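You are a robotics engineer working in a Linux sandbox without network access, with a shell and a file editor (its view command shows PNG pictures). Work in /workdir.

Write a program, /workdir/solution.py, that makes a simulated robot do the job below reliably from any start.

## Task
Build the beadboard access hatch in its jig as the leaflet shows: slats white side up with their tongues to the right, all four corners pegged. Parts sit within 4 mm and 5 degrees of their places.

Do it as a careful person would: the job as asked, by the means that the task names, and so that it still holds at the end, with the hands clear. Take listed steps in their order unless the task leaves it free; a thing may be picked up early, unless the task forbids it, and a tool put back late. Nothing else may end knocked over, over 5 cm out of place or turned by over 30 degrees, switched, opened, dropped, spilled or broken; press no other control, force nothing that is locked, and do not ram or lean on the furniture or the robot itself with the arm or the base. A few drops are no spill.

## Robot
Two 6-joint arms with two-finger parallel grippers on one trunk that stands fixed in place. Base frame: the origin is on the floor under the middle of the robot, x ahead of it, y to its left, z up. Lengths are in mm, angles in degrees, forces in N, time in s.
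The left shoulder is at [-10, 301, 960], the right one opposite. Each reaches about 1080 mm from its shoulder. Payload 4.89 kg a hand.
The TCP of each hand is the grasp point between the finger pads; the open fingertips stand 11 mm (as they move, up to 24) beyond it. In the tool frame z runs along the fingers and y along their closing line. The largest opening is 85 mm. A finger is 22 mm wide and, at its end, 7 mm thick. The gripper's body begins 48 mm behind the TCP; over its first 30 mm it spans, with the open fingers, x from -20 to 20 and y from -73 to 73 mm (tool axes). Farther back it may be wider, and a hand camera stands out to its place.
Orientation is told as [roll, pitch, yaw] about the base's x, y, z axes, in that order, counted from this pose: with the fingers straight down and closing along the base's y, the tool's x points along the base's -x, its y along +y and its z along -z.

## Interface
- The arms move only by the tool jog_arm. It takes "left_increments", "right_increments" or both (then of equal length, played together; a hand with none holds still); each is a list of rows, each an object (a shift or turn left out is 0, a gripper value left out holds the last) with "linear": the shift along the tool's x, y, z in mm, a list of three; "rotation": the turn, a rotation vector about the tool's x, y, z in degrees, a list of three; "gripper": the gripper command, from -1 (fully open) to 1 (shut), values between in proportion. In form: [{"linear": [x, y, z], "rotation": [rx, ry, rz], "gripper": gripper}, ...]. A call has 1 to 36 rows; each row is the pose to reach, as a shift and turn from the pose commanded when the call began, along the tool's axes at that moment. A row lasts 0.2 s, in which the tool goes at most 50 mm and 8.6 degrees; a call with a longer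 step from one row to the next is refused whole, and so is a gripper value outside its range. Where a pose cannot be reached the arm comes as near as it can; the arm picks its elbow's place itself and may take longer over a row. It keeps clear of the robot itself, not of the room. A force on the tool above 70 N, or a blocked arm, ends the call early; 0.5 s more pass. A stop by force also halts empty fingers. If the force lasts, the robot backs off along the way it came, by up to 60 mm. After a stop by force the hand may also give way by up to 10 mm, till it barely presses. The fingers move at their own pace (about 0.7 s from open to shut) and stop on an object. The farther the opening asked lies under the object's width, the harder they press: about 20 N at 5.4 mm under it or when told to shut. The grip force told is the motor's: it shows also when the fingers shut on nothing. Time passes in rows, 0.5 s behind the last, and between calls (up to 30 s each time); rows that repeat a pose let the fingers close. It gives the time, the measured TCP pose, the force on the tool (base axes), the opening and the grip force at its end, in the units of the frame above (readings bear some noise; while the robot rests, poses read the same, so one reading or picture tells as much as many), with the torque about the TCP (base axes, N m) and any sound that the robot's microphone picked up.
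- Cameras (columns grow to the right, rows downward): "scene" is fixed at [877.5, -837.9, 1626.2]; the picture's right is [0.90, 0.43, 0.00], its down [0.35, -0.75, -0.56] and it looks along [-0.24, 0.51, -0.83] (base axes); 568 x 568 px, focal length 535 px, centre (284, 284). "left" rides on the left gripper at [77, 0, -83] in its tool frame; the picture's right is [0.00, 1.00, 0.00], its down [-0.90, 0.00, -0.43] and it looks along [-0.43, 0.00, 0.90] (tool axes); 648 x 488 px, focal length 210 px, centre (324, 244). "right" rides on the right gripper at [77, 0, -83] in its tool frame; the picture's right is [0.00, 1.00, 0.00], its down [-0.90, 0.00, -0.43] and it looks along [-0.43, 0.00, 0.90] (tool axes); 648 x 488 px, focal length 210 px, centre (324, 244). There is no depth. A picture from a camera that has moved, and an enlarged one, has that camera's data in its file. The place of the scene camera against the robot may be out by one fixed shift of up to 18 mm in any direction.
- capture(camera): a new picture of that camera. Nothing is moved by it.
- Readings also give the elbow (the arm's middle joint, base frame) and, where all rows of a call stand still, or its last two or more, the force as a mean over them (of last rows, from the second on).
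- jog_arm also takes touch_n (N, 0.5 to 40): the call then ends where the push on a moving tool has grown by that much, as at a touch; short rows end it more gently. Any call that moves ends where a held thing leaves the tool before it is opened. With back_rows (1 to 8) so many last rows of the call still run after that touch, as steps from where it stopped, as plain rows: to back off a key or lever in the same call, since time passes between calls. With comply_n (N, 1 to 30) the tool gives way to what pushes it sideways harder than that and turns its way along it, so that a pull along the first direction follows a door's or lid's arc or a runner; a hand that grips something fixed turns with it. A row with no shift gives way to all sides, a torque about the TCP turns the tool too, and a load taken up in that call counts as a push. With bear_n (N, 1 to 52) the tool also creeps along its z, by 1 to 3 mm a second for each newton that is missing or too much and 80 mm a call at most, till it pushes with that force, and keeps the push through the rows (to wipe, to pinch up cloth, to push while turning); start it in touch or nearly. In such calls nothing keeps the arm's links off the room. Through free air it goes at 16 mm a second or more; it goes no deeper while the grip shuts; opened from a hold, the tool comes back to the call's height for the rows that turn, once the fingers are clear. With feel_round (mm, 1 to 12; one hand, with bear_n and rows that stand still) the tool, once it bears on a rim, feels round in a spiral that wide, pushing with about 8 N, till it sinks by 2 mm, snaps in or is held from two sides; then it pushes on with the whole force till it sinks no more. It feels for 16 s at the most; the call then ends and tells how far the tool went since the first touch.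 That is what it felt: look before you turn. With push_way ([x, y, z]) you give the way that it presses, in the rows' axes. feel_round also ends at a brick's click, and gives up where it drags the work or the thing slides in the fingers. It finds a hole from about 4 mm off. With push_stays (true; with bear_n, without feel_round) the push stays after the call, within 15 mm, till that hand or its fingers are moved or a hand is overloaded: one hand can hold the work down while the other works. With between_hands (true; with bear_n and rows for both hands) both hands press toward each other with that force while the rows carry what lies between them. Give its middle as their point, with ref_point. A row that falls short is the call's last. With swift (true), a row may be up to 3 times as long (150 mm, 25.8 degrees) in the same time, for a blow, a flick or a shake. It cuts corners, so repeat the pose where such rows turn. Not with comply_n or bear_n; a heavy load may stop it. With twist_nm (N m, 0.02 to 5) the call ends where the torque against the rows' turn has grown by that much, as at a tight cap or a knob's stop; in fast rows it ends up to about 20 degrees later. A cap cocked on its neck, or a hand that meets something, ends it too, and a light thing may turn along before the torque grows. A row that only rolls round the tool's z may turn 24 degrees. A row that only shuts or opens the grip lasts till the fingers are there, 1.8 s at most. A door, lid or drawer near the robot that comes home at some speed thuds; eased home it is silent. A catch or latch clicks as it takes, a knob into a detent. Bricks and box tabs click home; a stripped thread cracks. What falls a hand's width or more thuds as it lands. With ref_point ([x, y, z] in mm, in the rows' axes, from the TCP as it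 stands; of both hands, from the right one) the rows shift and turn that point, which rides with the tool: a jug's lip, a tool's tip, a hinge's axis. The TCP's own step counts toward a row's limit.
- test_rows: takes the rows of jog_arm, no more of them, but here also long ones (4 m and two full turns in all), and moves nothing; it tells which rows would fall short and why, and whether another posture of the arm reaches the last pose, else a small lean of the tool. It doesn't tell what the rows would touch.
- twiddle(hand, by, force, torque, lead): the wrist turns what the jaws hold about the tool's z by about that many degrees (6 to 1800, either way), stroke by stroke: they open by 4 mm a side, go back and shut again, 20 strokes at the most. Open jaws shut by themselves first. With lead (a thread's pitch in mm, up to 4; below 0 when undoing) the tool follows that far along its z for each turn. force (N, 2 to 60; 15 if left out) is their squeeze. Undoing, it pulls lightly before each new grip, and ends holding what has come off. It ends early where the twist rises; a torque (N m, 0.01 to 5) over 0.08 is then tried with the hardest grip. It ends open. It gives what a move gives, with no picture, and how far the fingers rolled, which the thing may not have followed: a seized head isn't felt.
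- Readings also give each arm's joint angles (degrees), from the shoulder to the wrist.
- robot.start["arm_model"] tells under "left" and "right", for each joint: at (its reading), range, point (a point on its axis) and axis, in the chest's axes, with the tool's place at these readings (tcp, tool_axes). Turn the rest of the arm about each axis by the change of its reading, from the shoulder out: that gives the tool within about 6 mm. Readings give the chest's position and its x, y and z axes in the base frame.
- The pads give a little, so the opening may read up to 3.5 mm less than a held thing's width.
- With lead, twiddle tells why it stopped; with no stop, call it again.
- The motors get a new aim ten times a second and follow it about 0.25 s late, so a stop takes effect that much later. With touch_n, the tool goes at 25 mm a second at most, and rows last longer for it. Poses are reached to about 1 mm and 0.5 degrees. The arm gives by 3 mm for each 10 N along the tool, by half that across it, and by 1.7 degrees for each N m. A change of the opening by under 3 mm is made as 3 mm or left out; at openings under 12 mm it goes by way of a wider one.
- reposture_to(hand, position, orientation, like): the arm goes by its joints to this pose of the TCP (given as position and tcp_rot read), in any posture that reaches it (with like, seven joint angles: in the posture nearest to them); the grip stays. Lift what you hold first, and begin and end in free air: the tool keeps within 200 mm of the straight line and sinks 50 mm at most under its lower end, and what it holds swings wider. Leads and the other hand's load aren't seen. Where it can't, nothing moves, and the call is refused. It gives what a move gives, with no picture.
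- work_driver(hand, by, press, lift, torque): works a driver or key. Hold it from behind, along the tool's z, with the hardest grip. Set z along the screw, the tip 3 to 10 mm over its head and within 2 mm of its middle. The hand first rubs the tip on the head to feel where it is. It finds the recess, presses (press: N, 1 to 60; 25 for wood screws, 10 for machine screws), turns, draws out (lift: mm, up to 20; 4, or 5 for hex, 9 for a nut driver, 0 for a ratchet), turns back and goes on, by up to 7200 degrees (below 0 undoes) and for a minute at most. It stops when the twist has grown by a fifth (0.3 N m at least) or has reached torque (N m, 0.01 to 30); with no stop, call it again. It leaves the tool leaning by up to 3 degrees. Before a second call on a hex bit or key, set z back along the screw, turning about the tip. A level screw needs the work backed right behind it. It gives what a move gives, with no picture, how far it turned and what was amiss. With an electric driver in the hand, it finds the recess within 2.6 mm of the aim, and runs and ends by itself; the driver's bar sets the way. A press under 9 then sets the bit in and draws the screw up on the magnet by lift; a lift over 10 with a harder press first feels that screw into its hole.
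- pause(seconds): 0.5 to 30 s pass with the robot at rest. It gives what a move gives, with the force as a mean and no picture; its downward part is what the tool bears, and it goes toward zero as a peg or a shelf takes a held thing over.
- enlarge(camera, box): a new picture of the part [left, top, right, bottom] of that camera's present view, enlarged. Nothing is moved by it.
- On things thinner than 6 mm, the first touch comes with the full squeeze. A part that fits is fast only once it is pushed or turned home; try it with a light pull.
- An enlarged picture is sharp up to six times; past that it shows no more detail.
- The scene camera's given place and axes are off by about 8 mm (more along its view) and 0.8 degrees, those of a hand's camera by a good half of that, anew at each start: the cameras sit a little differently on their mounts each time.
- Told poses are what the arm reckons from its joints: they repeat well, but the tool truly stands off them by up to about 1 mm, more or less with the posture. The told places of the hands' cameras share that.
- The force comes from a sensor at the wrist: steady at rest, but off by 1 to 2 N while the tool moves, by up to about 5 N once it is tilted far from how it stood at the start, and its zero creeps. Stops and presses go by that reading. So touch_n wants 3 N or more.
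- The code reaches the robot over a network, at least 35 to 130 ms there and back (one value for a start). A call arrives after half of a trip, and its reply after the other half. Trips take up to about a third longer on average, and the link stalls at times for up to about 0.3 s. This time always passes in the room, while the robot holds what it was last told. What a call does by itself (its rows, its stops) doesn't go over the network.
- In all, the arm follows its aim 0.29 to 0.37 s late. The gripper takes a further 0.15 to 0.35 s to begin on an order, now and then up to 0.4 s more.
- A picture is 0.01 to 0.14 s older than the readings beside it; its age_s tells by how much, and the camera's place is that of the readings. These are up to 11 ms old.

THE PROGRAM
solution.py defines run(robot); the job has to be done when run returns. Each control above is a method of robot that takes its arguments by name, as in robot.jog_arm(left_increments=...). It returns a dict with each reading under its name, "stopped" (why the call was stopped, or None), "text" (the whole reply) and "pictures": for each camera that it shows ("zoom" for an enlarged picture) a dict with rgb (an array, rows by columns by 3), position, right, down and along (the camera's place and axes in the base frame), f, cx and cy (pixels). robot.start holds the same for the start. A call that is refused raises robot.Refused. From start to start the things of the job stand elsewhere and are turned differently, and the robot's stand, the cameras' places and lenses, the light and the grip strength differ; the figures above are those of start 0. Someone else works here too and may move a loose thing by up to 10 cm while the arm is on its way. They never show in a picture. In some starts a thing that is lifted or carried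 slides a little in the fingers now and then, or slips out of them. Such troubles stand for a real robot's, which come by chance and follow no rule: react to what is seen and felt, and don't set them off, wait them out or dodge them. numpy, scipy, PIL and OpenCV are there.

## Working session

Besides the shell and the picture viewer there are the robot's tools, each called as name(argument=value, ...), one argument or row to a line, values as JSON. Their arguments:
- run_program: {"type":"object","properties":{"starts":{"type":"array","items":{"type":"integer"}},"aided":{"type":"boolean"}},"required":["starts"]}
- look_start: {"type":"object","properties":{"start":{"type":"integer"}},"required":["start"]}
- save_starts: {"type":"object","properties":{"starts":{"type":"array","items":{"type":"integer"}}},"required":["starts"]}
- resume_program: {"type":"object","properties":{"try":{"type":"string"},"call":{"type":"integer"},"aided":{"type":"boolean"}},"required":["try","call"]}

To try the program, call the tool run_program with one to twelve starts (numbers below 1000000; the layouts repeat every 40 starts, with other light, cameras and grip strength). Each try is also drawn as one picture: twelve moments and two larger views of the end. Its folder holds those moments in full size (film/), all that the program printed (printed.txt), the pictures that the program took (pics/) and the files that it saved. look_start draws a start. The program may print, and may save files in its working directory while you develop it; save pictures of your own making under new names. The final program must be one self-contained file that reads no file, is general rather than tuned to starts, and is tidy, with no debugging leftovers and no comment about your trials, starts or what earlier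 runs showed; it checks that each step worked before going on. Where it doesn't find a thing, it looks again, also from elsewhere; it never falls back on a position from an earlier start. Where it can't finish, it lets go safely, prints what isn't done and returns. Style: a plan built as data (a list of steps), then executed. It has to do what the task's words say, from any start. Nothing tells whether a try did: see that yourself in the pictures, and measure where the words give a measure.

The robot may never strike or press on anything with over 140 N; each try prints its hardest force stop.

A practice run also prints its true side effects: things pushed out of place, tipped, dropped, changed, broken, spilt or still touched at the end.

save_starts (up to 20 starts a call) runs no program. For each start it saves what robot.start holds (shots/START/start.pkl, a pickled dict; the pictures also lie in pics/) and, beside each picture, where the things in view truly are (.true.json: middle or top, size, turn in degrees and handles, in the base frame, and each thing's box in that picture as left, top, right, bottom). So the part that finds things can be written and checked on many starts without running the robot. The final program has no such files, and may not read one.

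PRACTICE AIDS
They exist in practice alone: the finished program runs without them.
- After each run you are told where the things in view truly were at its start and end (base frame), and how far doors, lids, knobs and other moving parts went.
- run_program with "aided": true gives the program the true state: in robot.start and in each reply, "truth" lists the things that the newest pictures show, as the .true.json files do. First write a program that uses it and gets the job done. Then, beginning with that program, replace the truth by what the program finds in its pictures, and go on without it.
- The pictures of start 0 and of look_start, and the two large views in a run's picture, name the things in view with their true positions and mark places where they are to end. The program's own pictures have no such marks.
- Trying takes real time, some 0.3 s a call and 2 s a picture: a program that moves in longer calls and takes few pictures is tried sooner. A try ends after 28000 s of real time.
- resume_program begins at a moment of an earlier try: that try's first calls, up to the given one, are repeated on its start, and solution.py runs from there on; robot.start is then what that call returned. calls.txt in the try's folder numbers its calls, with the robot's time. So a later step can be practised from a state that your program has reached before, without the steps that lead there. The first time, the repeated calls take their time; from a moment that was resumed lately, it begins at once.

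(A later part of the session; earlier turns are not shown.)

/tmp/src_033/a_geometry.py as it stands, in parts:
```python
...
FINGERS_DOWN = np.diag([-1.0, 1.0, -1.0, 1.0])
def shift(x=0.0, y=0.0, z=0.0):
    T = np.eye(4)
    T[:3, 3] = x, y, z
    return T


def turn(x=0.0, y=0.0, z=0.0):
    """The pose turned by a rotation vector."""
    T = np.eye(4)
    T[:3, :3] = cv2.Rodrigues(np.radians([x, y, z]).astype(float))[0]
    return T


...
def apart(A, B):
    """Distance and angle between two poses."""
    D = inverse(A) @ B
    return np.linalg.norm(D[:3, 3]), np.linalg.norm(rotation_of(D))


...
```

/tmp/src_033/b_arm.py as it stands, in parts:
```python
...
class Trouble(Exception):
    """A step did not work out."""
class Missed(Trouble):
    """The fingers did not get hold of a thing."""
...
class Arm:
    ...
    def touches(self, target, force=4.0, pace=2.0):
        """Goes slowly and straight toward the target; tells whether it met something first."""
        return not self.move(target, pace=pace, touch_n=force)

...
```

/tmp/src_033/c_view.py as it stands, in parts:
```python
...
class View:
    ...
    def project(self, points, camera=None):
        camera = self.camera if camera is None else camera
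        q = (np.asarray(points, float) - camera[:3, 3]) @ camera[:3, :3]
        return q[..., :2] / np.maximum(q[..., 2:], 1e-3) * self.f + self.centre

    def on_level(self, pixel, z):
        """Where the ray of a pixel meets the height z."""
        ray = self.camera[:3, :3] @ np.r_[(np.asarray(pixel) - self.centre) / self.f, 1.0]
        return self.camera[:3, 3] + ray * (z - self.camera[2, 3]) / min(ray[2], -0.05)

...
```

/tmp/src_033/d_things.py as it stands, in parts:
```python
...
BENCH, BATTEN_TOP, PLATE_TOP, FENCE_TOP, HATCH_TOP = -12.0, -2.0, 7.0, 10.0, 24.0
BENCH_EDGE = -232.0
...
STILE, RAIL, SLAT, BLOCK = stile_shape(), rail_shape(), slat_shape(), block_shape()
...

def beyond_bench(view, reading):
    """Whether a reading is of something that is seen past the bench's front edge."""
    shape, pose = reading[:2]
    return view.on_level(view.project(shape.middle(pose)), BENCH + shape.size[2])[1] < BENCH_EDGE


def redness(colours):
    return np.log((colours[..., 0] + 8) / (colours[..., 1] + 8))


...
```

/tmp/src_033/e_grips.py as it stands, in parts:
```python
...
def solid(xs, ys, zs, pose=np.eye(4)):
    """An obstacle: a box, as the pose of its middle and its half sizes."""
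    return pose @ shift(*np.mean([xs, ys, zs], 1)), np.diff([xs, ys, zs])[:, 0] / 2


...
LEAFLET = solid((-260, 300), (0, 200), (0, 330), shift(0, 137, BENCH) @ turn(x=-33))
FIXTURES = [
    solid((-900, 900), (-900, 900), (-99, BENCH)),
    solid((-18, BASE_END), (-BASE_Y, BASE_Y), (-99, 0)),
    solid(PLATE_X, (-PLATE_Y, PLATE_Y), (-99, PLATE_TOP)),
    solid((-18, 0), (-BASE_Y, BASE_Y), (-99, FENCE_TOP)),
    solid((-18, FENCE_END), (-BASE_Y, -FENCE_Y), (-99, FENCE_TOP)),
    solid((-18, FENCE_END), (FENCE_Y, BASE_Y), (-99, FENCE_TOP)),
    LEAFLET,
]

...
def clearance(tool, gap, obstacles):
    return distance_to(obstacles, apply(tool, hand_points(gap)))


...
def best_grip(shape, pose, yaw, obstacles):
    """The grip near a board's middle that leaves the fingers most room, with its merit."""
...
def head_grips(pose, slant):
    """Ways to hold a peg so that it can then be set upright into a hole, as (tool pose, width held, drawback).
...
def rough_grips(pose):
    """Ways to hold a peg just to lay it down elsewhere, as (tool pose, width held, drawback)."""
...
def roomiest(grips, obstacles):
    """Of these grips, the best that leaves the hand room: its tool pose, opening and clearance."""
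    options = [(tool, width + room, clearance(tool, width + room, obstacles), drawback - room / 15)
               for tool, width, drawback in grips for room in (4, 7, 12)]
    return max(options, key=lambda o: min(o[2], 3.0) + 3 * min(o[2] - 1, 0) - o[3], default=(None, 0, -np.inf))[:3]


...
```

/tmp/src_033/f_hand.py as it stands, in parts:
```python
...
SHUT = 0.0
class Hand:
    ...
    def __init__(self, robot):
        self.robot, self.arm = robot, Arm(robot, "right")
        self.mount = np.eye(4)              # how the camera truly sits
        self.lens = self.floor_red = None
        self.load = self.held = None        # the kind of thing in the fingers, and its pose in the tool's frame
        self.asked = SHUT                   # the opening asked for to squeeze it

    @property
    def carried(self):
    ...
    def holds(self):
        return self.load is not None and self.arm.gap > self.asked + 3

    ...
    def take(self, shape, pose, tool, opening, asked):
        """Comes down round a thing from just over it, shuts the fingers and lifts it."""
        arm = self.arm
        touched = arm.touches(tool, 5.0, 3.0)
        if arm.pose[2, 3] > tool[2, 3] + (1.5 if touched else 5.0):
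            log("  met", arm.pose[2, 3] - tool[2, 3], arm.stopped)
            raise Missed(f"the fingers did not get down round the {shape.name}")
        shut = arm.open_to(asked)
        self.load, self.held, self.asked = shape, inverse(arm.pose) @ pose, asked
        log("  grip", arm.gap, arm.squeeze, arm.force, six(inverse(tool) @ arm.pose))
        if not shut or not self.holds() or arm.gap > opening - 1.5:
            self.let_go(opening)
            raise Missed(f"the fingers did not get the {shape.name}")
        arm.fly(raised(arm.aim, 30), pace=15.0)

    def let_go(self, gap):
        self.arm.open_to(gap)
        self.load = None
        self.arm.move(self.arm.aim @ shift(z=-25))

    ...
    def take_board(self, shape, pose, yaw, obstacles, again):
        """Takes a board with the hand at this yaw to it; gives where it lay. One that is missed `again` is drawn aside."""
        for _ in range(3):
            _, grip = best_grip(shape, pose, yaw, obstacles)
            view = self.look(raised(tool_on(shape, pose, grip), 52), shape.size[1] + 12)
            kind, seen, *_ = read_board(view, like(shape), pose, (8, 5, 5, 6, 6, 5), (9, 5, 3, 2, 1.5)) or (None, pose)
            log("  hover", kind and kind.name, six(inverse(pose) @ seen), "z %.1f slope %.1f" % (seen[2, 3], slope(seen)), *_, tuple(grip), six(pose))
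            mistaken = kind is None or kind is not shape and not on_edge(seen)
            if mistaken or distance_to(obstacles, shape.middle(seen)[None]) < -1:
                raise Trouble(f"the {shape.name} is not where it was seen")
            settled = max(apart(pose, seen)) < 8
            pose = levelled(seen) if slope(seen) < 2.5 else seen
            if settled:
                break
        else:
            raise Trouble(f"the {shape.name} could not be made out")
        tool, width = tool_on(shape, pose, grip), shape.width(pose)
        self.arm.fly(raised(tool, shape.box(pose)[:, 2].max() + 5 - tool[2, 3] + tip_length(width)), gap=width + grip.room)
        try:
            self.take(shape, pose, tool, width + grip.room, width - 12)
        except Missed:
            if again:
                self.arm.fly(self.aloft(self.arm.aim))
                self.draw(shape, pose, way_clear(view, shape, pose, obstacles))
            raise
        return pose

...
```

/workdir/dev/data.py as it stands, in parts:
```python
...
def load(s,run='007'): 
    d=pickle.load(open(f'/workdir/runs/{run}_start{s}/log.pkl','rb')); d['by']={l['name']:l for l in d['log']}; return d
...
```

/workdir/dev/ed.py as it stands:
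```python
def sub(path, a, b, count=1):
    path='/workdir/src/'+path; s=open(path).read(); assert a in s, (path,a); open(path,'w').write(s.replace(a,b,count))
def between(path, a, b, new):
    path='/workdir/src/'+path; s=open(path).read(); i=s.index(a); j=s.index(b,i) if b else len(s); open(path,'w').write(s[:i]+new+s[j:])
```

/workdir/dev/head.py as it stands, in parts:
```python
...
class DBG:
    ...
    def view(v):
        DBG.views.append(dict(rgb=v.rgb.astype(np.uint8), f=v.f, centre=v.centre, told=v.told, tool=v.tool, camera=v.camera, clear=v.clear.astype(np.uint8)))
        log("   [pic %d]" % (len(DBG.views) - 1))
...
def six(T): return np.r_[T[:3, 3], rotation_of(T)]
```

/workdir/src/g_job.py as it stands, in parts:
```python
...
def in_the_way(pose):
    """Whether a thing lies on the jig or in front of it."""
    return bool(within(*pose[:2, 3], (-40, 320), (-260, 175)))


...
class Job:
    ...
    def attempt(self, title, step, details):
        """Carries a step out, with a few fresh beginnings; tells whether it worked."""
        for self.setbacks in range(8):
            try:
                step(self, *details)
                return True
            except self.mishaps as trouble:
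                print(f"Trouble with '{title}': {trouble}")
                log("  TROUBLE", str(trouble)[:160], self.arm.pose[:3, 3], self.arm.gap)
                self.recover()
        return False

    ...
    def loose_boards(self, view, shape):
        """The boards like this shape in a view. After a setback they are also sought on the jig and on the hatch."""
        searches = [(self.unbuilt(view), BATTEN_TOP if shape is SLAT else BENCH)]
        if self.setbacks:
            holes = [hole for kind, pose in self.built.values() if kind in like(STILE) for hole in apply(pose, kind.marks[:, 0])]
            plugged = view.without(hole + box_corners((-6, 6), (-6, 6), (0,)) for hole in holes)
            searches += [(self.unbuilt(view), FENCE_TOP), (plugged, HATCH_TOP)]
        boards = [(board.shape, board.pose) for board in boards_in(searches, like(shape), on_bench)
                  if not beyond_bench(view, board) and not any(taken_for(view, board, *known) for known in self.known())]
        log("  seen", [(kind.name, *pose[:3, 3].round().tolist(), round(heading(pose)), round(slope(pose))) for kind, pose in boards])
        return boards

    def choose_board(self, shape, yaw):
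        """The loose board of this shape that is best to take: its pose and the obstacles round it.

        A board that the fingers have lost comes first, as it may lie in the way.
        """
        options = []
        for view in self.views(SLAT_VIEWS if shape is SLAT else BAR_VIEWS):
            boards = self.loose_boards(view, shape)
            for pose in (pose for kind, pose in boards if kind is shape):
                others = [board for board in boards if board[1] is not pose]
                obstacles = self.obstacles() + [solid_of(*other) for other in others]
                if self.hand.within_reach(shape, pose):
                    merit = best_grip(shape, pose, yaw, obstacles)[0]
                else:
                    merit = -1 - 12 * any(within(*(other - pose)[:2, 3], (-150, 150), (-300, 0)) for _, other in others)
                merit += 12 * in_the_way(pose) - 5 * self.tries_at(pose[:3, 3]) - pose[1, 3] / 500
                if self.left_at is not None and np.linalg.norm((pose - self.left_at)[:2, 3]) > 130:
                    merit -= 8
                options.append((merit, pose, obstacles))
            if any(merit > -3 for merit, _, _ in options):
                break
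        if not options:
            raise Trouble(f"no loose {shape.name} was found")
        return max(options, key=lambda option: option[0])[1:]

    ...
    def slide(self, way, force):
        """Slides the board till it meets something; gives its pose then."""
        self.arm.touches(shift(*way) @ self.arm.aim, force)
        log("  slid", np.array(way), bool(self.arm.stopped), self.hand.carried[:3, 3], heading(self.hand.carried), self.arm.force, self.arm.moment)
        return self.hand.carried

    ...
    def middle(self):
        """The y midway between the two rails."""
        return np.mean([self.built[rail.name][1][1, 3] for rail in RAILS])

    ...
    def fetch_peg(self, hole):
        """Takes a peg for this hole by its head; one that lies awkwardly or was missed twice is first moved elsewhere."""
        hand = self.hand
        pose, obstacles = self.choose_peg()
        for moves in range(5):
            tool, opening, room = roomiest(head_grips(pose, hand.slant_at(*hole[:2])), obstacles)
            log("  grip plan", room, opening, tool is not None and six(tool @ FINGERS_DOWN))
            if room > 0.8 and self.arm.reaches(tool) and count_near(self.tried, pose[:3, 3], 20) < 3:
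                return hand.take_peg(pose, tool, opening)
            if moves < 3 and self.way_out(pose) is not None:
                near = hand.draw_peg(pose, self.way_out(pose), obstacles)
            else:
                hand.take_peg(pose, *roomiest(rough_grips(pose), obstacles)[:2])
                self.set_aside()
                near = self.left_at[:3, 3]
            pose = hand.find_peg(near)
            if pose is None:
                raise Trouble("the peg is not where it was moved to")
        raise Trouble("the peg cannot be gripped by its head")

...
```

View /tmp/m.png

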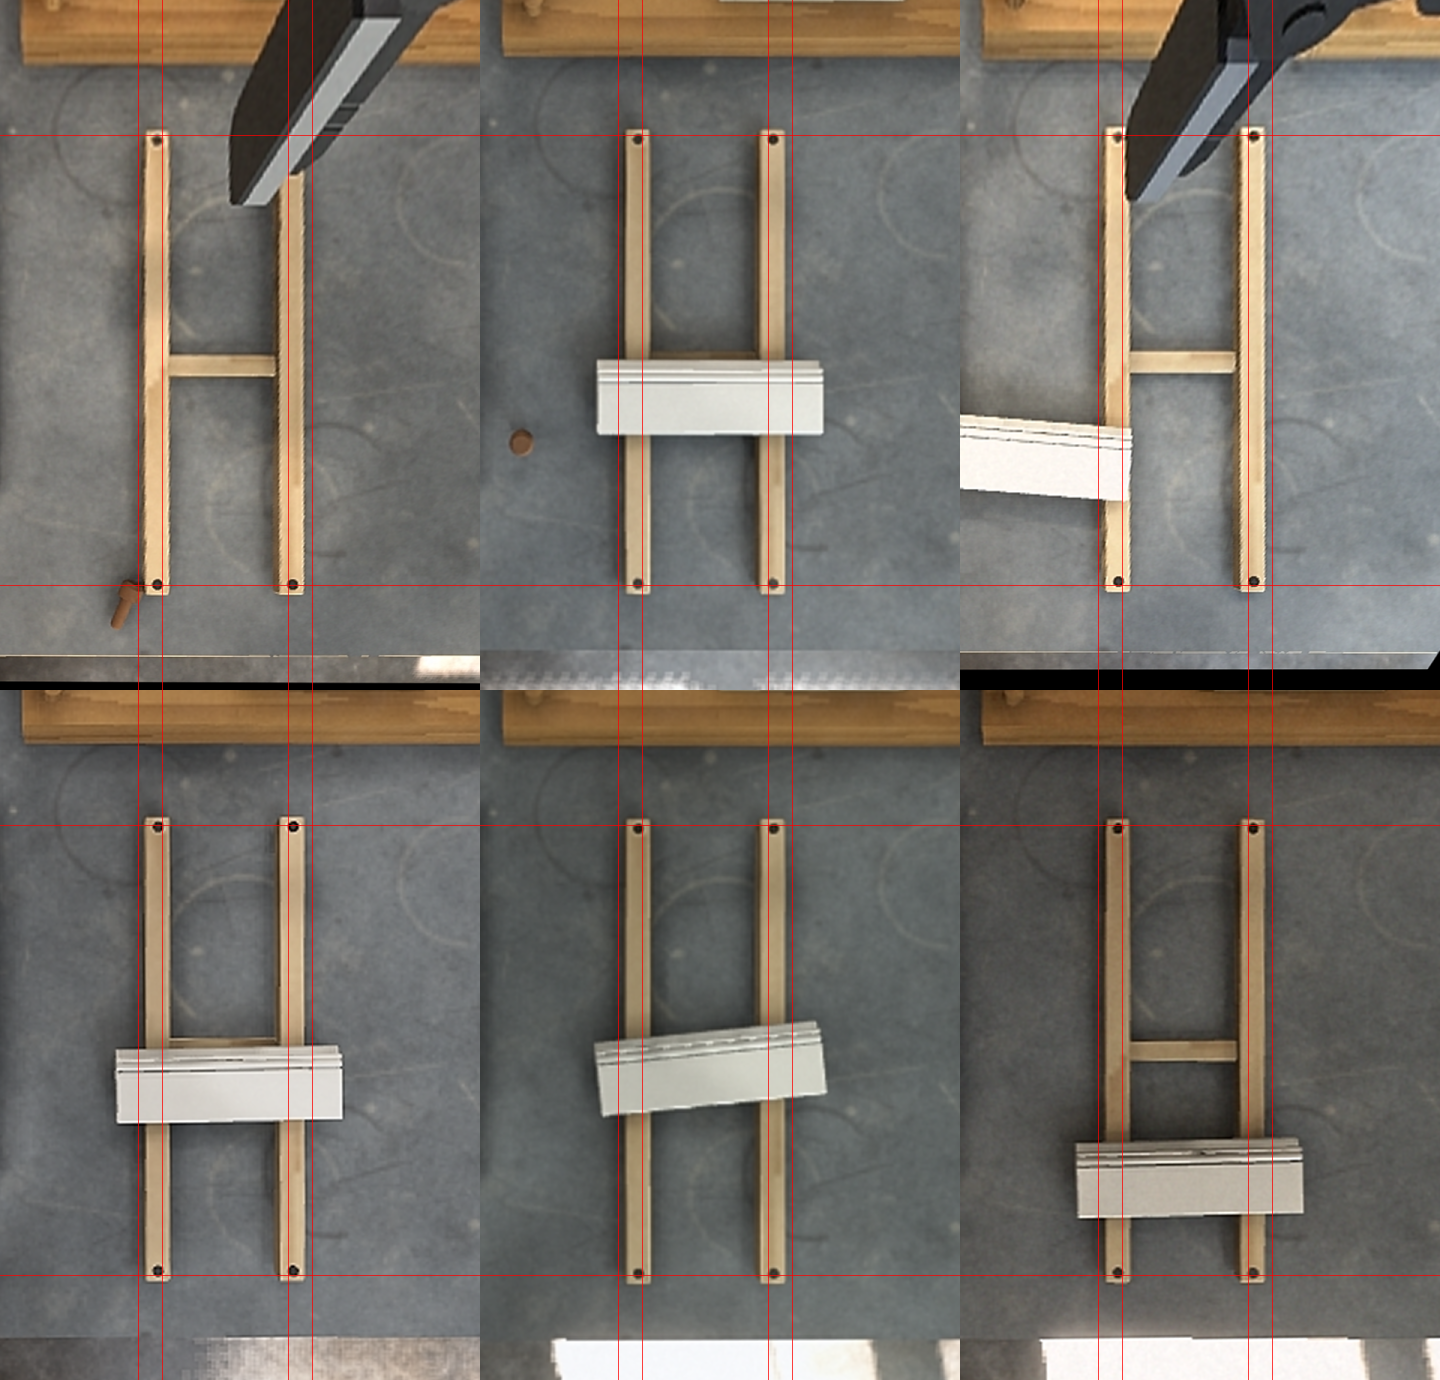

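```bash
cd /workdir/dev; cat > e_tmp.py <<'EOF'
from ed import *
sub('e_grips.py','''    LEAFLET,
]''','''    *(solid(xs, (-195, 115), (-99, BATTEN_TOP)) for xs in ((397, 413), (487, 503))),  # the rack for the slats
    solid((413, 487), (-48, -34), (-99, BATTEN_TOP - 1)),
    LEAFLET,
]''')
sub('f_hand.py','''        self.asked = SHUT                   # the opening asked for to squeeze it
''','''        self.asked = SHUT                   # the opening asked for to squeeze it
        self.baulked = []                   # the grips for which the fingers did not get down
''')
sub('f_hand.py','''            raise Missed(f"the fingers did not get down round''','''            self.baulked.append(tool)
            raise Missed(f"the fingers did not get down round''')
sub('f_hand.py','''    def let_go(self, gap):''','''    def unbaulked(self, grips):
        """The same grips, with a large drawback added to those like one for which the fingers did not get down."""
        def count(tool):
            return sum(apart(tool, other)[0] < 15 and abs(tool[:3, 1] @ other[:3, 1]) > 0.9 for other in self.baulked)

        return [(tool, width, drawback + 8 * count(tool)) for tool, width, drawback in grips]

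    def let_go(self, gap):''')
sub('f_hand.py','''gives where it lay. One that is missed `again` is drawn aside."""''','''gives where it lay.

        One that is missed `again`, or for want of room, is drawn aside.
        """''')
sub('f_hand.py','''            if again:
''','''            if again or clearance(tool, width + grip.room, obstacles) < 0:
''')
sub('g_job.py','''roomiest(rough_grips(pose), obstacles)[:2])''','''roomiest(hand.unbaulked(rough_grips(pose)), obstacles)[:2])''')
sub('g_job.py','''        self.arm.touches(shift(*way) @ self.arm.aim, force)
''','''        if not self.hand.holds():
            raise Trouble(f"the {self.hand.load.name} has slipped out of the fingers")
        self.arm.touches(shift(*way) @ self.arm.aim, force)
''')
sub('g_job.py','for self.setbacks in range(8):','for self.setbacks in range(12):')
sub('g_job.py','''                if self.left_at is not None and np.linalg.norm((pose - self.left_at)[:2, 3]) > 130:''','''                if self.left_at is not None and not in_the_way(pose) and apart(pose, self.left_at)[0] > 130:''')
sub('g_job.py','''                  if not beyond_bench(view, board) and not any(''','''                  if plausible(view, board) and not any(''')
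between('d_things.py','def beyond_bench(','def redness(','''def plausible(view, reading):
    """Whether a reading is neither of something past the bench's front edge nor of a bar's top taken for a slat."""
    shape, pose = reading[:2]
    if shape is SLAT and pose[0, 3] < -40 and pose[2, 3] > BENCH + 15:
        return False
    return view.on_level(view.project(shape.middle(pose)), BENCH + shape.size[2])[1] > BENCH_EDGE


''')
EOF
python3 e_tmp.py; cd ..; grep -n "beyond_bench" src/*.py dev/*.py | head; dev/build.sh; cd dev; python3 - <<'EOF'
from env import *
pose=shift(386.4,-195.8,-4.0)@turn(z=np.degrees(np.arctan2(.93,.36)))@turn(y=81)
t,o,r=roomiest(rough_grips(pose),FIXTURES); print(six(t@FINGERS_DOWN),o,r,abs(t[:3,1]@pose[:3,2]))
t,o,r=roomiest(head_grips(pose,0),FIXTURES); print(six(t@FINGERS_DOWN),o,r)
for y in (76,-1,-78,-156):
    print(y,best_grip(SLAT,shift(450,y,-2)@turn(z=180),180,FIXTURES),best_grip(SLAT,shift(450,y,-2)@turn(z=180),180,FIXTURES[:6]))
EOF
```

```text
dev/e_tmp.py:36:sub('g_job.py','''                  if not beyond_bench(view, board) and not any(''','''                  if plausible(view, board) and not any(''')
dev/e_tmp.py:37:between('d_things.py','def beyond_bench(','def redness(','''def plausible(view, reading):
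1883 lines
[ 383.22 -202.04   14.96    0.      0.     63.  ] 27.72599432566085 3.1400000000000006 0.10047650414130639
[ 389.36 -188.15   15.67  -23.38   34.12   66.03] 27 -0.02521006924774838
76 (3.9, Grip(yaw=180, along=0, room=9)) (3.9, Grip(yaw=180, along=0, room=9))
-1 (3.9, Grip(yaw=180, along=0, room=9)) (3.9, Grip(yaw=180, along=0, room=9))
-78 (3.9, Grip(yaw=180, along=0, room=9)) (3.9, Grip(yaw=180, along=0, room=9))
-156 (3.9, Grip(yaw=180, along=0, room=9)) (3.9, Grip(yaw=180, along=0, room=9))
```

```bash
cd /workdir; rm -rf /tmp/src_034; cp -r src /tmp/src_034
```

```text
(no output)
```

run_program(
  starts=[217,243,212,213,214,215,216,218,219,220,221,222],
)

```text
start 217: the program ran to its end; ended at 746 s after 372 calls; force stops 0; side effects: none; picture: runs/034_start217/film.png
truly, at the start (base frame, mm): grooved stile middle [462.0, 38.0, 752.0], turned 49.0 degrees; tenoned rail middle [557.0, 150.0, 752.0], turned -46.0 degrees; grooved stile middle [499.0, 117.0, 752.0], turned 44.0 degrees; tenoned rail middle [648.0, 226.0, 752.0], turned -32.0 degrees; beadboard slat middle [912.0, -396.0, 755.0], turned 45.0 degrees; button peg middle [631.0, -141.0, 762.0], turned -45.0 degrees; beadboard slat middle [967.0, -341.0, 755.0], turned 45.0 degrees; button peg middle [661.0, -123.0, 746.0], turned 13.0 degrees; beadboard slat middle [1021.0, -287.0, 755.0], turned 45.0 degrees; button peg middle [747.0, -223.0, 757.0], turned -89.0 degrees; beadboard slat middle [1076.0, -232.0, 755.0], turned 45.0 degrees; button peg middle [849.0, -248.0, 757.0], turned -93.0 degrees; leaflet middle [956.0, 190.0, 873.0], turned -40.0 degrees
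truly, at the end (base frame, mm): grooved stile middle [719.0, 16.0, 764.0], turned -45.0 degrees; tenoned rail middle [854.0, 6.0, 764.0], turned 135.0 degrees; grooved stile middle [864.0, -128.0, 764.0], turned 135.0 degrees; tenoned rail middle [730.0, -118.0, 764.0], turned -45.0 degrees; beadboard slat middle [746.0, -11.0, 764.0], turned -45.0 degrees; button peg middle [661.0, -56.0, 770.0], turned -45.0 degrees; beadboard slat middle [776.0, -41.0, 764.0], turned -45.0 degrees; button peg middle [923.0, -57.0, 770.0], turned 101.0 degrees; beadboard slat middle [806.0, -71.0, 764.0], turned -45.0 degrees; button peg middle [790.0, 73.0, 770.0], turned -55.0 degrees; beadboard slat middle [837.0, -100.0, 764.0], turned -45.0 degrees; button peg middle [793.0, -187.0, 770.0], turned -98.0 degrees; leaflet middle [956.0, 190.0, 873.0], turned -40.0 degrees

start 243: the program ran to its end; ended at 774 s after 370 calls; force stops 0; side effects: none; picture: runs/034_start243/film.png
truly, at the start (base frame, mm): grooved stile middle [389.0, 27.0, 752.0], turned -137.0 degrees; tenoned rail middle [558.0, 114.0, 752.0], turned -43.0 degrees; grooved stile middle [535.0, -20.0, 752.0], turned 43.0 degrees; tenoned rail middle [634.0, 189.0, 752.0], turned -45.0 degrees; beadboard slat middle [857.0, -425.0, 753.0], turned 40.0 degrees; button peg middle [565.0, -177.0, 757.0], turned 142.0 degrees; beadboard slat middle [967.0, -412.0, 755.0], turned 45.0 degrees; button peg middle [656.0, -237.0, 762.0], turned -45.0 degrees; beadboard slat middle [1021.0, -357.0, 755.0], turned 45.0 degrees; button peg middle [757.0, -369.0, 757.0], turned 39.0 degrees; beadboard slat middle [1076.0, -303.0, 755.0], turned 45.0 degrees; button peg middle [786.0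, -327.0, 757.0], turned -127.0 degrees; leaflet middle [911.0, 161.0, 873.0], turned -53.0 degrees
truly, at the end (base frame, mm): grooved stile middle [719.0, -54.0, 764.0], turned -45.0 degrees; tenoned rail middle [730.0, -189.0, 764.0], turned -45.0 degrees; grooved stile middle [864.0, -199.0, 764.0], turned 135.0 degrees; tenoned rail middle [854.0, -65.0, 764.0], turned 135.0 degrees; beadboard slat middle [747.0, -81.0, 764.0], turned -45.0 degrees; button peg middle [793.0, -257.0, 770.0], turned 147.0 degrees; beadboard slat middle [777.0, -111.0, 764.0], turned -45.0 degrees; button peg middle [791.0, 4.0, 770.0], turned -44.0 degrees; beadboard slat middle [806.0, -141.0, 764.0], turned -45.0 degrees; button peg middle [662.0, -126.0, 770.0], turned 32.0 degrees; beadboard slat middle [837.0, -171.0, 764.0], turned -45.0 degrees; button peg middle [922.0, -128.0, 770.0], turned -124.0 degrees; leaflet middle [911.0, 161.0, 873.0], turned -53.0 degrees
Trouble with 'slide the second slat into the grooves': the hand was stopped on its way: stopped in row 4 (right hand): the held thing left the tool; the commanded pose is now the measured one
Trouble with 'slide the fourth slat into the grooves': the hand was stopped on its way: stopped in row 18 (right hand): the held thing left the tool; the commanded pose is now the measured one

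start 212: the program ran to its end; ended at 764 s after 367 calls; force stops 0; side effects: none; picture: runs/034_start212/film.png
truly, at the start (base frame, mm): grooved stile middle [431.0, -86.0, 752.0], turned 43.0 degrees; tenoned rail middle [573.0, 5.0, 752.0], turned -43.0 degrees; grooved stile middle [543.0, -58.0, 752.0], turned 45.0 degrees; tenoned rail middle [628.0, 89.0, 752.0], turned -47.0 degrees; beadboard slat middle [912.0, -537.0, 755.0], turned 45.0 degrees; button peg middle [627.0, -245.0, 757.0], turned 161.0 degrees; beadboard slat middle [967.0, -483.0, 755.0], turned 45.0 degrees; button peg middle [571.0, -170.0, 757.0], turned -67.0 degrees; beadboard slat middle [1021.0, -428.0, 755.0], turned 45.0 degrees; button peg middle [783.0, -485.0, 757.0], turned 106.0 degrees; beadboard slat middle [1076.0, -374.0, 755.0], turned 45.0 degrees; button peg middle [674.0, -400.0, 757.0], turned 7.0 degrees; leaflet middle [912.0, 96.0, 873.0], turned -40.0 degrees
truly, at the end (base frame, mm): grooved stile middle [719.0, -125.0, 764.0], turned -45.0 degrees; tenoned rail middle [854.0, -135.0, 764.0], turned 135.0 degrees; grooved stile middle [865.0, -270.0, 764.0], turned 135.0 degrees; tenoned rail middle [730.0, -260.0, 764.0], turned -45.0 degrees; beadboard slat middle [746.0, -152.0, 764.0], turned -45.0 degrees; button peg middle [922.0, -198.0, 770.0], turned 148.0 degrees; beadboard slat middle [777.0, -181.0, 764.0], turned -45.0 degrees; button peg middle [793.0, -328.0, 770.0], turned -64.0 degrees; beadboard slat middle [807.0, -211.0, 764.0], turned -45.0 degrees; button peg middle [661.0, -197.0, 770.0], turned 101.0 degrees; beadboard slat middle [836.0, -241.0, 764.0], turned -45.0 degrees; button peg middle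 [791.0, -67.0, 770.0], turned 11.0 degrees; leaflet middle [912.0, 96.0, 873.0], turned -40.0 degrees
Trouble with 'slide the near rail into the left stile': the fingers did not get down round the rail

start 213: the program ran to its end; ended at 713 s after 357 calls; force stops 0; side effects: none; picture: runs/034_start213/film.png
truly, at the start (base frame, mm): grooved stile middle [447.0, -13.0, 752.0], turned 51.0 degrees; tenoned rail middle [597.0, 56.0, 752.0], turned -48.0 degrees; grooved stile middle [513.0, 33.0, 752.0], turned 41.0 degrees; tenoned rail middle [635.0, 160.0, 752.0], turned 140.0 degrees; beadboard slat middle [912.0, -466.0, 755.0], turned 45.0 degrees; button peg middle [609.0, -69.0, 757.0], turned -86.0 degrees; beadboard slat middle [967.0, -412.0, 755.0], turned 45.0 degrees; button peg middle [600.0, -188.0, 757.0], turned -65.0 degrees; beadboard slat middle [1021.0, -357.0, 755.0], turned 45.0 degrees; button peg middle [699.0, -238.0, 757.0], turned 31.0 degrees; beadboard slat middle [1049.0, -250.0, 754.0], turned 37.0 degrees; button peg middle [607.0, -254.0, 757.0], turned 153.0 degrees; leaflet middle [897.0, 142.0, 873.0], turned -44.0 degrees
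truly, at the end (base frame, mm): grooved stile middle [719.0, -55.0, 764.0], turned -45.0 degrees; tenoned rail middle [729.0, -189.0, 764.0], turned -45.0 degrees; grooved stile middle [864.0, -200.0, 764.0], turned 135.0 degrees; tenoned rail middle [854.0, -65.0, 764.0], turned 135.0 degrees; beadboard slat middle [746.0, -81.0, 764.0], turned -45.0 degrees; button peg middle [792.0, -258.0, 770.0], turned -81.0 degrees; beadboard slat middle [777.0, -111.0, 764.0], turned -45.0 degrees; button peg middle [661.0, -126.0, 770.0], turned -52.0 degrees; beadboard slat middle [806.0, -141.0, 764.0], turned -45.0 degrees; button peg middle [791.0, 3.0, 770.0], turned 34.0 degrees; beadboard slat middle [836.0, -171.0, 764.0], turned -45.0 degrees; button peg middle [922.0, -128.0, 770.0], turned 152.0 degrees; leaflet middle [897.0, 142.0, 873.0], turned -44.0 degrees

start 214: the program ran to its end; ended at 720 s after 355 calls; force stops 0; side effects: none; picture: runs/034_start214/film.png
truly, at the start (base frame, mm): grooved stile middle [496.0, -125.0, 752.0], turned 41.0 degrees; tenoned rail middle [542.0, 41.0, 752.0], turned -45.0 degrees; grooved stile middle [510.0, -32.0, 752.0], turned 48.0 degrees; tenoned rail middle [619.0, 79.0, 752.0], turned -39.0 degrees; beadboard slat middle [811.0, -490.0, 751.0], turned 45.0 degrees; button peg middle [631.0, -283.0, 762.0], turned -45.0 degrees; beadboard slat middle [967.0, -483.0, 755.0], turned 45.0 degrees; button peg middle [645.0, -349.0, 757.0], turned -157.0 degrees; beadboard slat middle [1021.0, -428.0, 755.0], turned 45.0 degrees; button peg middle [741.0, -365.0, 757.0], turned 142.0 degrees; beadboard slat middle [1076.0, -374.0, 755.0], turned 45.0 degrees; button peg middle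 [694.0, -290.0, 757.0], turned 136.0 degrees; leaflet middle [918.0, 42.0, 873.0], turned -39.0 degrees
truly, at the end (base frame, mm): grooved stile middle [719.0, -126.0, 764.0], turned -45.0 degrees; tenoned rail middle [730.0, -260.0, 764.0], turned -45.0 degrees; grooved stile middle [864.0, -271.0, 764.0], turned 135.0 degrees; tenoned rail middle [854.0, -136.0, 764.0], turned 135.0 degrees; beadboard slat middle [746.0, -153.0, 764.0], turned -45.0 degrees; button peg middle [793.0, -329.0, 770.0], turned -45.0 degrees; beadboard slat middle [776.0, -182.0, 764.0], turned -45.0 degrees; button peg middle [922.0, -199.0, 770.0], turned -157.0 degrees; beadboard slat middle [806.0, -212.0, 764.0], turned -45.0 degrees; button peg middle [790.0, -67.0, 770.0], turned 170.0 degrees; beadboard slat middle [836.0, -242.0, 764.0], turned -45.0 degrees; button peg middle [661.0, -197.0, 770.0], turned 138.0 degrees; leaflet middle [918.0, 42.0, 873.0], turned -39.0 degrees
Trouble with 'slide the right stile onto the tenons': the hand was stopped on its way: stopped in row 4 (right hand): the held thing left the tool; the commanded pose is now the measured one

start 215: the program ran to its end; ended at 937 s after 404 calls; force stops 0; side effects: none; picture: runs/034_start215/film.png
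truly, at the start (base frame, mm): grooved stile middle [502.0, -86.0, 752.0], turned 57.0 degrees; tenoned rail middle [571.0, 76.0, 752.0], turned -45.0 degrees; grooved stile middle [522.0, 28.0, 752.0], turned 50.0 degrees; tenoned rail middle [636.0, 140.0, 752.0], turned -34.0 degrees; beadboard slat middle [912.0, -467.0, 755.0], turned 45.0 degrees; button peg middle [694.0, -227.0, 757.0], turned 66.0 degrees; beadboard slat middle [967.0, -412.0, 755.0], turned 45.0 degrees; button peg middle [612.0, -228.0, 757.0], turned 23.0 degrees; beadboard slat middle [1020.0, -358.0, 755.0], turned 47.0 degrees; button peg middle [682.0, -263.0, 762.0], turned -45.0 degrees; beadboard slat middle [1061.0, -237.0, 754.0], turned 42.0 degrees; button peg middle [706.0, -317.0, 757.0], turned -11.0 degrees; leaflet middle [941.0, 99.0, 873.0], turned -51.0 degrees
truly, at the end (base frame, mm): grooved stile middle [719.0, -55.0, 764.0], turned -45.0 degrees; tenoned rail middle [730.0, -189.0, 764.0], turned -45.0 degrees; grooved stile middle [865.0, -199.0, 764.0], turned 135.0 degrees; tenoned rail middle [854.0, -65.0, 764.0], turned 135.0 degrees; beadboard slat middle [746.0, -82.0, 764.0], turned -45.0 degrees; button peg middle [661.0, -127.0, 770.0], turned 43.0 degrees; beadboard slat middle [776.0, -112.0, 764.0], turned -45.0 degrees; button peg middle [793.0, -257.0, 770.0], turned 23.0 degrees; beadboard slat middle [806.0, -142.0, 764.0], turned -45.0 degrees; button peg middle [790.0, 3.0, 770.0], turned -13.0 degrees; beadboard slat middle [836.0, -171.0, 764.0], turned -45.0 degrees; button peg middle [923.0, -128.0, 770.0], turned -10.0 degrees; leaflet middle [941.0, 99.0, 873.0], turned -51.0 degrees
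Trouble with 'slide the far rail into the left stile': the fingers did not get down round the rail
Trouble with 'slide the first slat into the grooves': the hand was stopped on its way: stopped in row 5 (right hand): the held thing left the tool; the commanded pose is now the measured one
Trouble with 'slide the first slat into the grooves': the fingers did not get down round the slat

start 216: the program ran to its end; ended at 702 s after 341 calls; force stops 0; side effects: none; picture: runs/034_start216/film.png
truly, at the start (base frame, mm): grooved stile middle [458.0, -181.0, 752.0], turned 37.0 degrees; tenoned rail middle [538.0, -22.0, 752.0], turned -39.0 degrees; grooved stile middle [460.0, -55.0, 752.0], turned 47.0 degrees; tenoned rail middle [612.0, 75.0, 752.0], turned -53.0 degrees; beadboard slat middle [877.0, -572.0, 755.0], turned 45.0 degrees; button peg middle [610.0, -372.0, 757.0], turned -48.0 degrees; beadboard slat middle [937.0, -512.0, 755.0], turned 45.0 degrees; button peg middle [655.0, -330.0, 757.0], turned 150.0 degrees; beadboard slat middle [986.0, -464.0, 755.0], turned 45.0 degrees; button peg middle [629.0, -296.0, 757.0], turned -110.0 degrees; beadboard slat middle [992.0, -375.0, 754.0], turned 49.0 degrees; button peg middle [698.0, -382.0, 757.0], turned -115.0 degrees; leaflet middle [854.0, 76.0, 873.0], turned -47.0 degrees
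truly, at the end (base frame, mm): grooved stile middle [684.0, -161.0, 764.0], turned -45.0 degrees; tenoned rail middle [694.0, -295.0, 764.0], turned -45.0 degrees; grooved stile middle [829.0, -306.0, 764.0], turned 135.0 degrees; tenoned rail middle [818.0, -171.0, 764.0], turned 135.0 degrees; beadboard slat middle [711.0, -187.0, 764.0], turned -45.0 degrees; button peg middle [625.0, -232.0, 770.0], turned -50.0 degrees; beadboard slat middle [741.0, -217.0, 764.0], turned -45.0 degrees; button peg middle [887.0, -234.0, 770.0], turned 147.0 degrees; beadboard slat middle [771.0, -247.0, 764.0], turned -45.0 degrees; button peg middle [757.0, -364.0, 770.0], turned -107.0 degrees; beadboard slat middle [801.0, -277.0, 764.0], turned -45.0 degrees; button peg middle [755.0, -103.0, 770.0], turned -119.0 degrees; leaflet middle [854.0, 76.0, 873.0], turned -47.0 degrees

start 218: the program ran to its end; ended at 698 s after 357 calls; force stops 0; side effects: none; picture: runs/034_start218/film.png
truly, at the start (base frame, mm): grooved stile middle [491.0, -69.0, 752.0], turned -136.0 degrees; tenoned rail middle [543.0, 113.0, 752.0], turned -48.0 degrees; grooved stile middle [557.0, 0.0, 752.0], turned 45.0 degrees; tenoned rail middle [647.0, 146.0, 752.0], turned -59.0 degrees; beadboard slat middle [872.0, -423.0, 754.0], turned 50.0 degrees; button peg middle [680.0, -212.0, 757.0], turned -147.0 degrees; beadboard slat middle [967.0, -412.0, 755.0], turned 45.0 degrees; button peg middle [611.0, -267.0, 757.0], turned -148.0 degrees; beadboard slat middle [1021.0, -357.0, 755.0], turned 45.0 degrees; button peg middle [756.0, -329.0, 757.0], turned -53.0 degrees; beadboard slat middle [1076.0, -303.0, 755.0], turned 45.0 degrees; button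 peg middle [716.0, -239.0, 757.0], turned 124.0 degrees; leaflet middle [877.0, 162.0, 873.0], turned -46.0 degrees
truly, at the end (base frame, mm): grooved stile middle [719.0, -54.0, 764.0], turned -45.0 degrees; tenoned rail middle [730.0, -189.0, 764.0], turned -45.0 degrees; grooved stile middle [864.0, -199.0, 764.0], turned 135.0 degrees; tenoned rail middle [854.0, -65.0, 764.0], turned 135.0 degrees; beadboard slat middle [747.0, -81.0, 764.0], turned -45.0 degrees; button peg middle [922.0, -128.0, 770.0], turned -147.0 degrees; beadboard slat middle [777.0, -111.0, 764.0], turned -45.0 degrees; button peg middle [661.0, -126.0, 770.0], turned -148.0 degrees; beadboard slat middle [807.0, -141.0, 764.0], turned -45.0 degrees; button peg middle [793.0, -257.0, 770.0], turned -57.0 degrees; beadboard slat middle [836.0, -171.0, 764.0], turned -45.0 degrees; button peg middle [791.0, 4.0, 770.0], turned 123.0 degrees; leaflet middle [877.0, 162.0, 873.0], turned -46.0 degrees
Trouble with 'slide the fourth slat into the grooves': the hand was stopped on its way: stopped in row 16 (right hand): the held thing left the tool; the commanded pose is now the measured one

start 219: the program ran to its end; ended at 742 s after 343 calls; force stops 0; side effects: none; picture: runs/034_start219/film.png
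truly, at the start (base frame, mm): grooved stile middle [476.0, -144.0, 752.0], turned 51.0 degrees; tenoned rail middle [536.0, 41.0, 752.0], turned -45.0 degrees; grooved stile middle [445.0, 24.0, 752.0], turned -144.0 degrees; tenoned rail middle [629.0, 130.0, 752.0], turned 151.0 degrees; beadboard slat middle [877.0, -502.0, 755.0], turned 45.0 degrees; button peg middle [580.0, -292.0, 757.0], turned -75.0 degrees; beadboard slat middle [931.0, -447.0, 755.0], turned 45.0 degrees; button peg middle [626.0, -238.0, 757.0], turned -56.0 degrees; beadboard slat middle [986.0, -393.0, 755.0], turned 45.0 degrees; button peg middle [696.0, -290.0, 757.0], turned 23.0 degrees; beadboard slat middle [1037.0, -342.0, 755.0], turned 46.0 degrees; button peg middle [735.0, -422.0, 757.0], turned -109.0 degrees; leaflet middle [878.0, 115.0, 873.0], turned -45.0 degrees
truly, at the end (base frame, mm): grooved stile middle [684.0, -90.0, 764.0], turned -45.0 degrees; tenoned rail middle [694.0, -225.0, 764.0], turned -45.0 degrees; grooved stile middle [829.0, -235.0, 764.0], turned 135.0 degrees; tenoned rail middle [819.0, -100.0, 764.0], turned 135.0 degrees; beadboard slat middle [712.0, -116.0, 764.0], turned -45.0 degrees; button peg middle [887.0, -163.0, 770.0], turned -80.0 degrees; beadboard slat middle [741.0, -146.0, 764.0], turned -45.0 degrees; button peg middle [626.0, -162.0, 770.0], turned -57.0 degrees; beadboard slat middle [770.0, -177.0, 764.0], turned -45.0 degrees; button peg middle [756.0, -32.0, 770.0], turned 24.0 degrees; beadboard slat middle [801.0, -207.0, 764.0], turned -45.0 degrees; button peg middle [757.0, -293.0, 770.0], turned -107.0 degrees; leaflet middle [878.0, 115.0, 873.0], turned -45.0 degrees
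Trouble with 'lay the left stile into the jig': the fingers did not get down round the stile

start 220: the program ran to its end; ended at 685 s after 356 calls; force stops 0; side effects: none; picture: runs/034_start220/film.png
truly, at the start (base frame, mm): grooved stile middle [499.0, -140.0, 752.0], turned 52.0 degrees; tenoned rail middle [529.0, 49.0, 752.0], turned -42.0 degrees; grooved stile middle [482.0, 1.0, 752.0], turned 45.0 degrees; tenoned rail middle [541.0, 153.0, 752.0], turned 131.0 degrees; beadboard slat middle [877.0, -502.0, 755.0], turned 45.0 degrees; button peg middle [675.0, -276.0, 757.0], turned -79.0 degrees; beadboard slat middle [931.0, -447.0, 755.0], turned 45.0 degrees; button peg middle [621.0, -273.0, 762.0], turned -45.0 degrees; beadboard slat middle [986.0, -393.0, 755.0], turned 45.0 degrees; button peg middle [784.0, -423.0, 757.0], turned -31.0 degrees; beadboard slat middle [1040.0, -338.0, 755.0], turned 45.0 degrees; button peg middle [816.0, -392.0, 757.0], turned 119.0 degrees; leaflet middle [875.0, 103.0, 873.0], turned -46.0 degrees
truly, at the end (base frame, mm): grooved stile middle [684.0, -90.0, 764.0], turned -45.0 degrees; tenoned rail middle [694.0, -224.0, 764.0], turned -45.0 degrees; grooved stile middle [829.0, -235.0, 764.0], turned 135.0 degrees; tenoned rail middle [818.0, -100.0, 764.0], turned 135.0 degrees; beadboard slat middle [711.0, -116.0, 764.0], turned -45.0 degrees; button peg middle [756.0, -31.0, 770.0], turned -79.0 degrees; beadboard slat middle [741.0, -146.0, 764.0], turned -45.0 degrees; button peg middle [886.0, -164.0, 770.0], turned -45.0 degrees; beadboard slat middle [771.0, -176.0, 764.0], turned -45.0 degrees; button peg middle [626.0, -161.0, 770.0], turned -34.0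 degrees; beadboard slat middle [801.0, -206.0, 764.0], turned -45.0 degrees; button peg middle [757.0, -293.0, 770.0], turned 125.0 degrees; leaflet middle [875.0, 103.0, 873.0], turned -46.0 degrees
Trouble with 'slide the fourth slat into the grooves': the slat is not in the fingers as it should be
Trouble with freeing the hand: the hand was stopped on its way: stopped in row 2 (right hand): the held thing left the tool; the commanded pose is now the measured one

start 221: the program ran to its end; ended at 667 s after 335 calls; force stops 0; side effects: none; picture: runs/034_start221/film.png
truly, at the start (base frame, mm): grooved stile middle [460.0, -182.0, 752.0], turned 45.0 degrees; tenoned rail middle [537.0, -39.0, 752.0], turned -40.0 degrees; grooved stile middle [393.0, -11.0, 752.0], turned 39.0 degrees; tenoned rail middle [619.0, 1.0, 752.0], turned -47.0 degrees; beadboard slat middle [797.0, -521.0, 751.0], turned 57.0 degrees; button peg middle [588.0, -346.0, 757.0], turned -155.0 degrees; beadboard slat middle [931.0, -518.0, 755.0], turned 45.0 degrees; button peg middle [632.0, -144.0, 757.0], turned -158.0 degrees; beadboard slat middle [986.0, -464.0, 755.0], turned 45.0 degrees; button peg middle [728.0, -396.0, 757.0], turned 86.0 degrees; beadboard slat middle [1017.0, -343.0, 754.0], turned 53.0 degrees; button peg middle [599.0, -401.0, 757.0], turned -104.0 degrees; leaflet middle [793.0, 96.0, 873.0], turned -34.0 degrees
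truly, at the end (base frame, mm): grooved stile middle [684.0, -161.0, 764.0], turned -45.0 degrees; tenoned rail middle [694.0, -295.0, 764.0], turned -45.0 degrees; grooved stile middle [829.0, -306.0, 764.0], turned 135.0 degrees; tenoned rail middle [819.0, -171.0, 764.0], turned 135.0 degrees; beadboard slat middle [711.0, -188.0, 764.0], turned -45.0 degrees; button peg middle [626.0, -233.0, 770.0], turned -155.0 degrees; beadboard slat middle [741.0, -218.0, 764.0], turned -45.0 degrees; button peg middle [758.0, -364.0, 770.0], turned -102.0 degrees; beadboard slat middle [771.0, -247.0, 764.0], turned -45.0 degrees; button peg middle [887.0, -234.0, 770.0], turned 57.0 degrees; beadboard slat middle [801.0, -278.0, 764.0], turned -45.0 degrees; button peg middle [755.0, -103.0, 770.0], turned -97.0 degrees; leaflet middle [793.0, 96.0, 873.0], turned -34.0 degrees

start 222: the program ran to its end; ended at 703 s after 345 calls; force stops 0; side effects: none; picture: runs/034_start222/film.png
truly, at the start (base frame, mm): grooved stile middle [463.0, -63.0, 752.0], turned 45.0 degrees; tenoned rail middle [580.0, 65.0, 752.0], turned -51.0 degrees; grooved stile middle [494.0, 36.0, 752.0], turned 49.0 degrees; tenoned rail middle [669.0, 107.0, 752.0], turned -56.0 degrees; beadboard slat middle [866.0, -432.0, 754.0], turned 40.0 degrees; button peg middle [653.0, -192.0, 757.0], turned 61.0 degrees; beadboard slat middle [967.0, -412.0, 755.0], turned 45.0 degrees; button peg middle [771.0, -304.0, 757.0], turned 45.0 degrees; beadboard slat middle [1021.0, -357.0, 755.0], turned 45.0 degrees; button peg middle [748.0, -356.0, 757.0], turned 172.0 degrees; beadboard slat middle [1062.0, -231.0, 754.0], turned 36.0 degrees; button peg middle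 [808.0, -340.0, 757.0], turned -80.0 degrees; leaflet middle [909.0, 114.0, 873.0], turned -42.0 degrees
truly, at the end (base frame, mm): grooved stile middle [719.0, -55.0, 764.0], turned -45.0 degrees; tenoned rail middle [730.0, -189.0, 764.0], turned -45.0 degrees; grooved stile middle [864.0, -200.0, 764.0], turned 135.0 degrees; tenoned rail middle [854.0, -65.0, 764.0], turned 135.0 degrees; beadboard slat middle [746.0, -82.0, 764.0], turned -45.0 degrees; button peg middle [661.0, -126.0, 770.0], turned 55.0 degrees; beadboard slat middle [777.0, -111.0, 764.0], turned -45.0 degrees; button peg middle [790.0, 3.0, 770.0], turned 43.0 degrees; beadboard slat middle [807.0, -141.0, 764.0], turned -45.0 degrees; button peg middle [923.0, -129.0, 770.0], turned 170.0 degrees; beadboard slat middle [837.0, -171.0, 764.0], turned -45.0 degrees; button peg middle [793.0, -258.0, 770.0], turned -80.0 degrees; leaflet middle [909.0, 114.0, 873.0], turned -42.0 degrees
```

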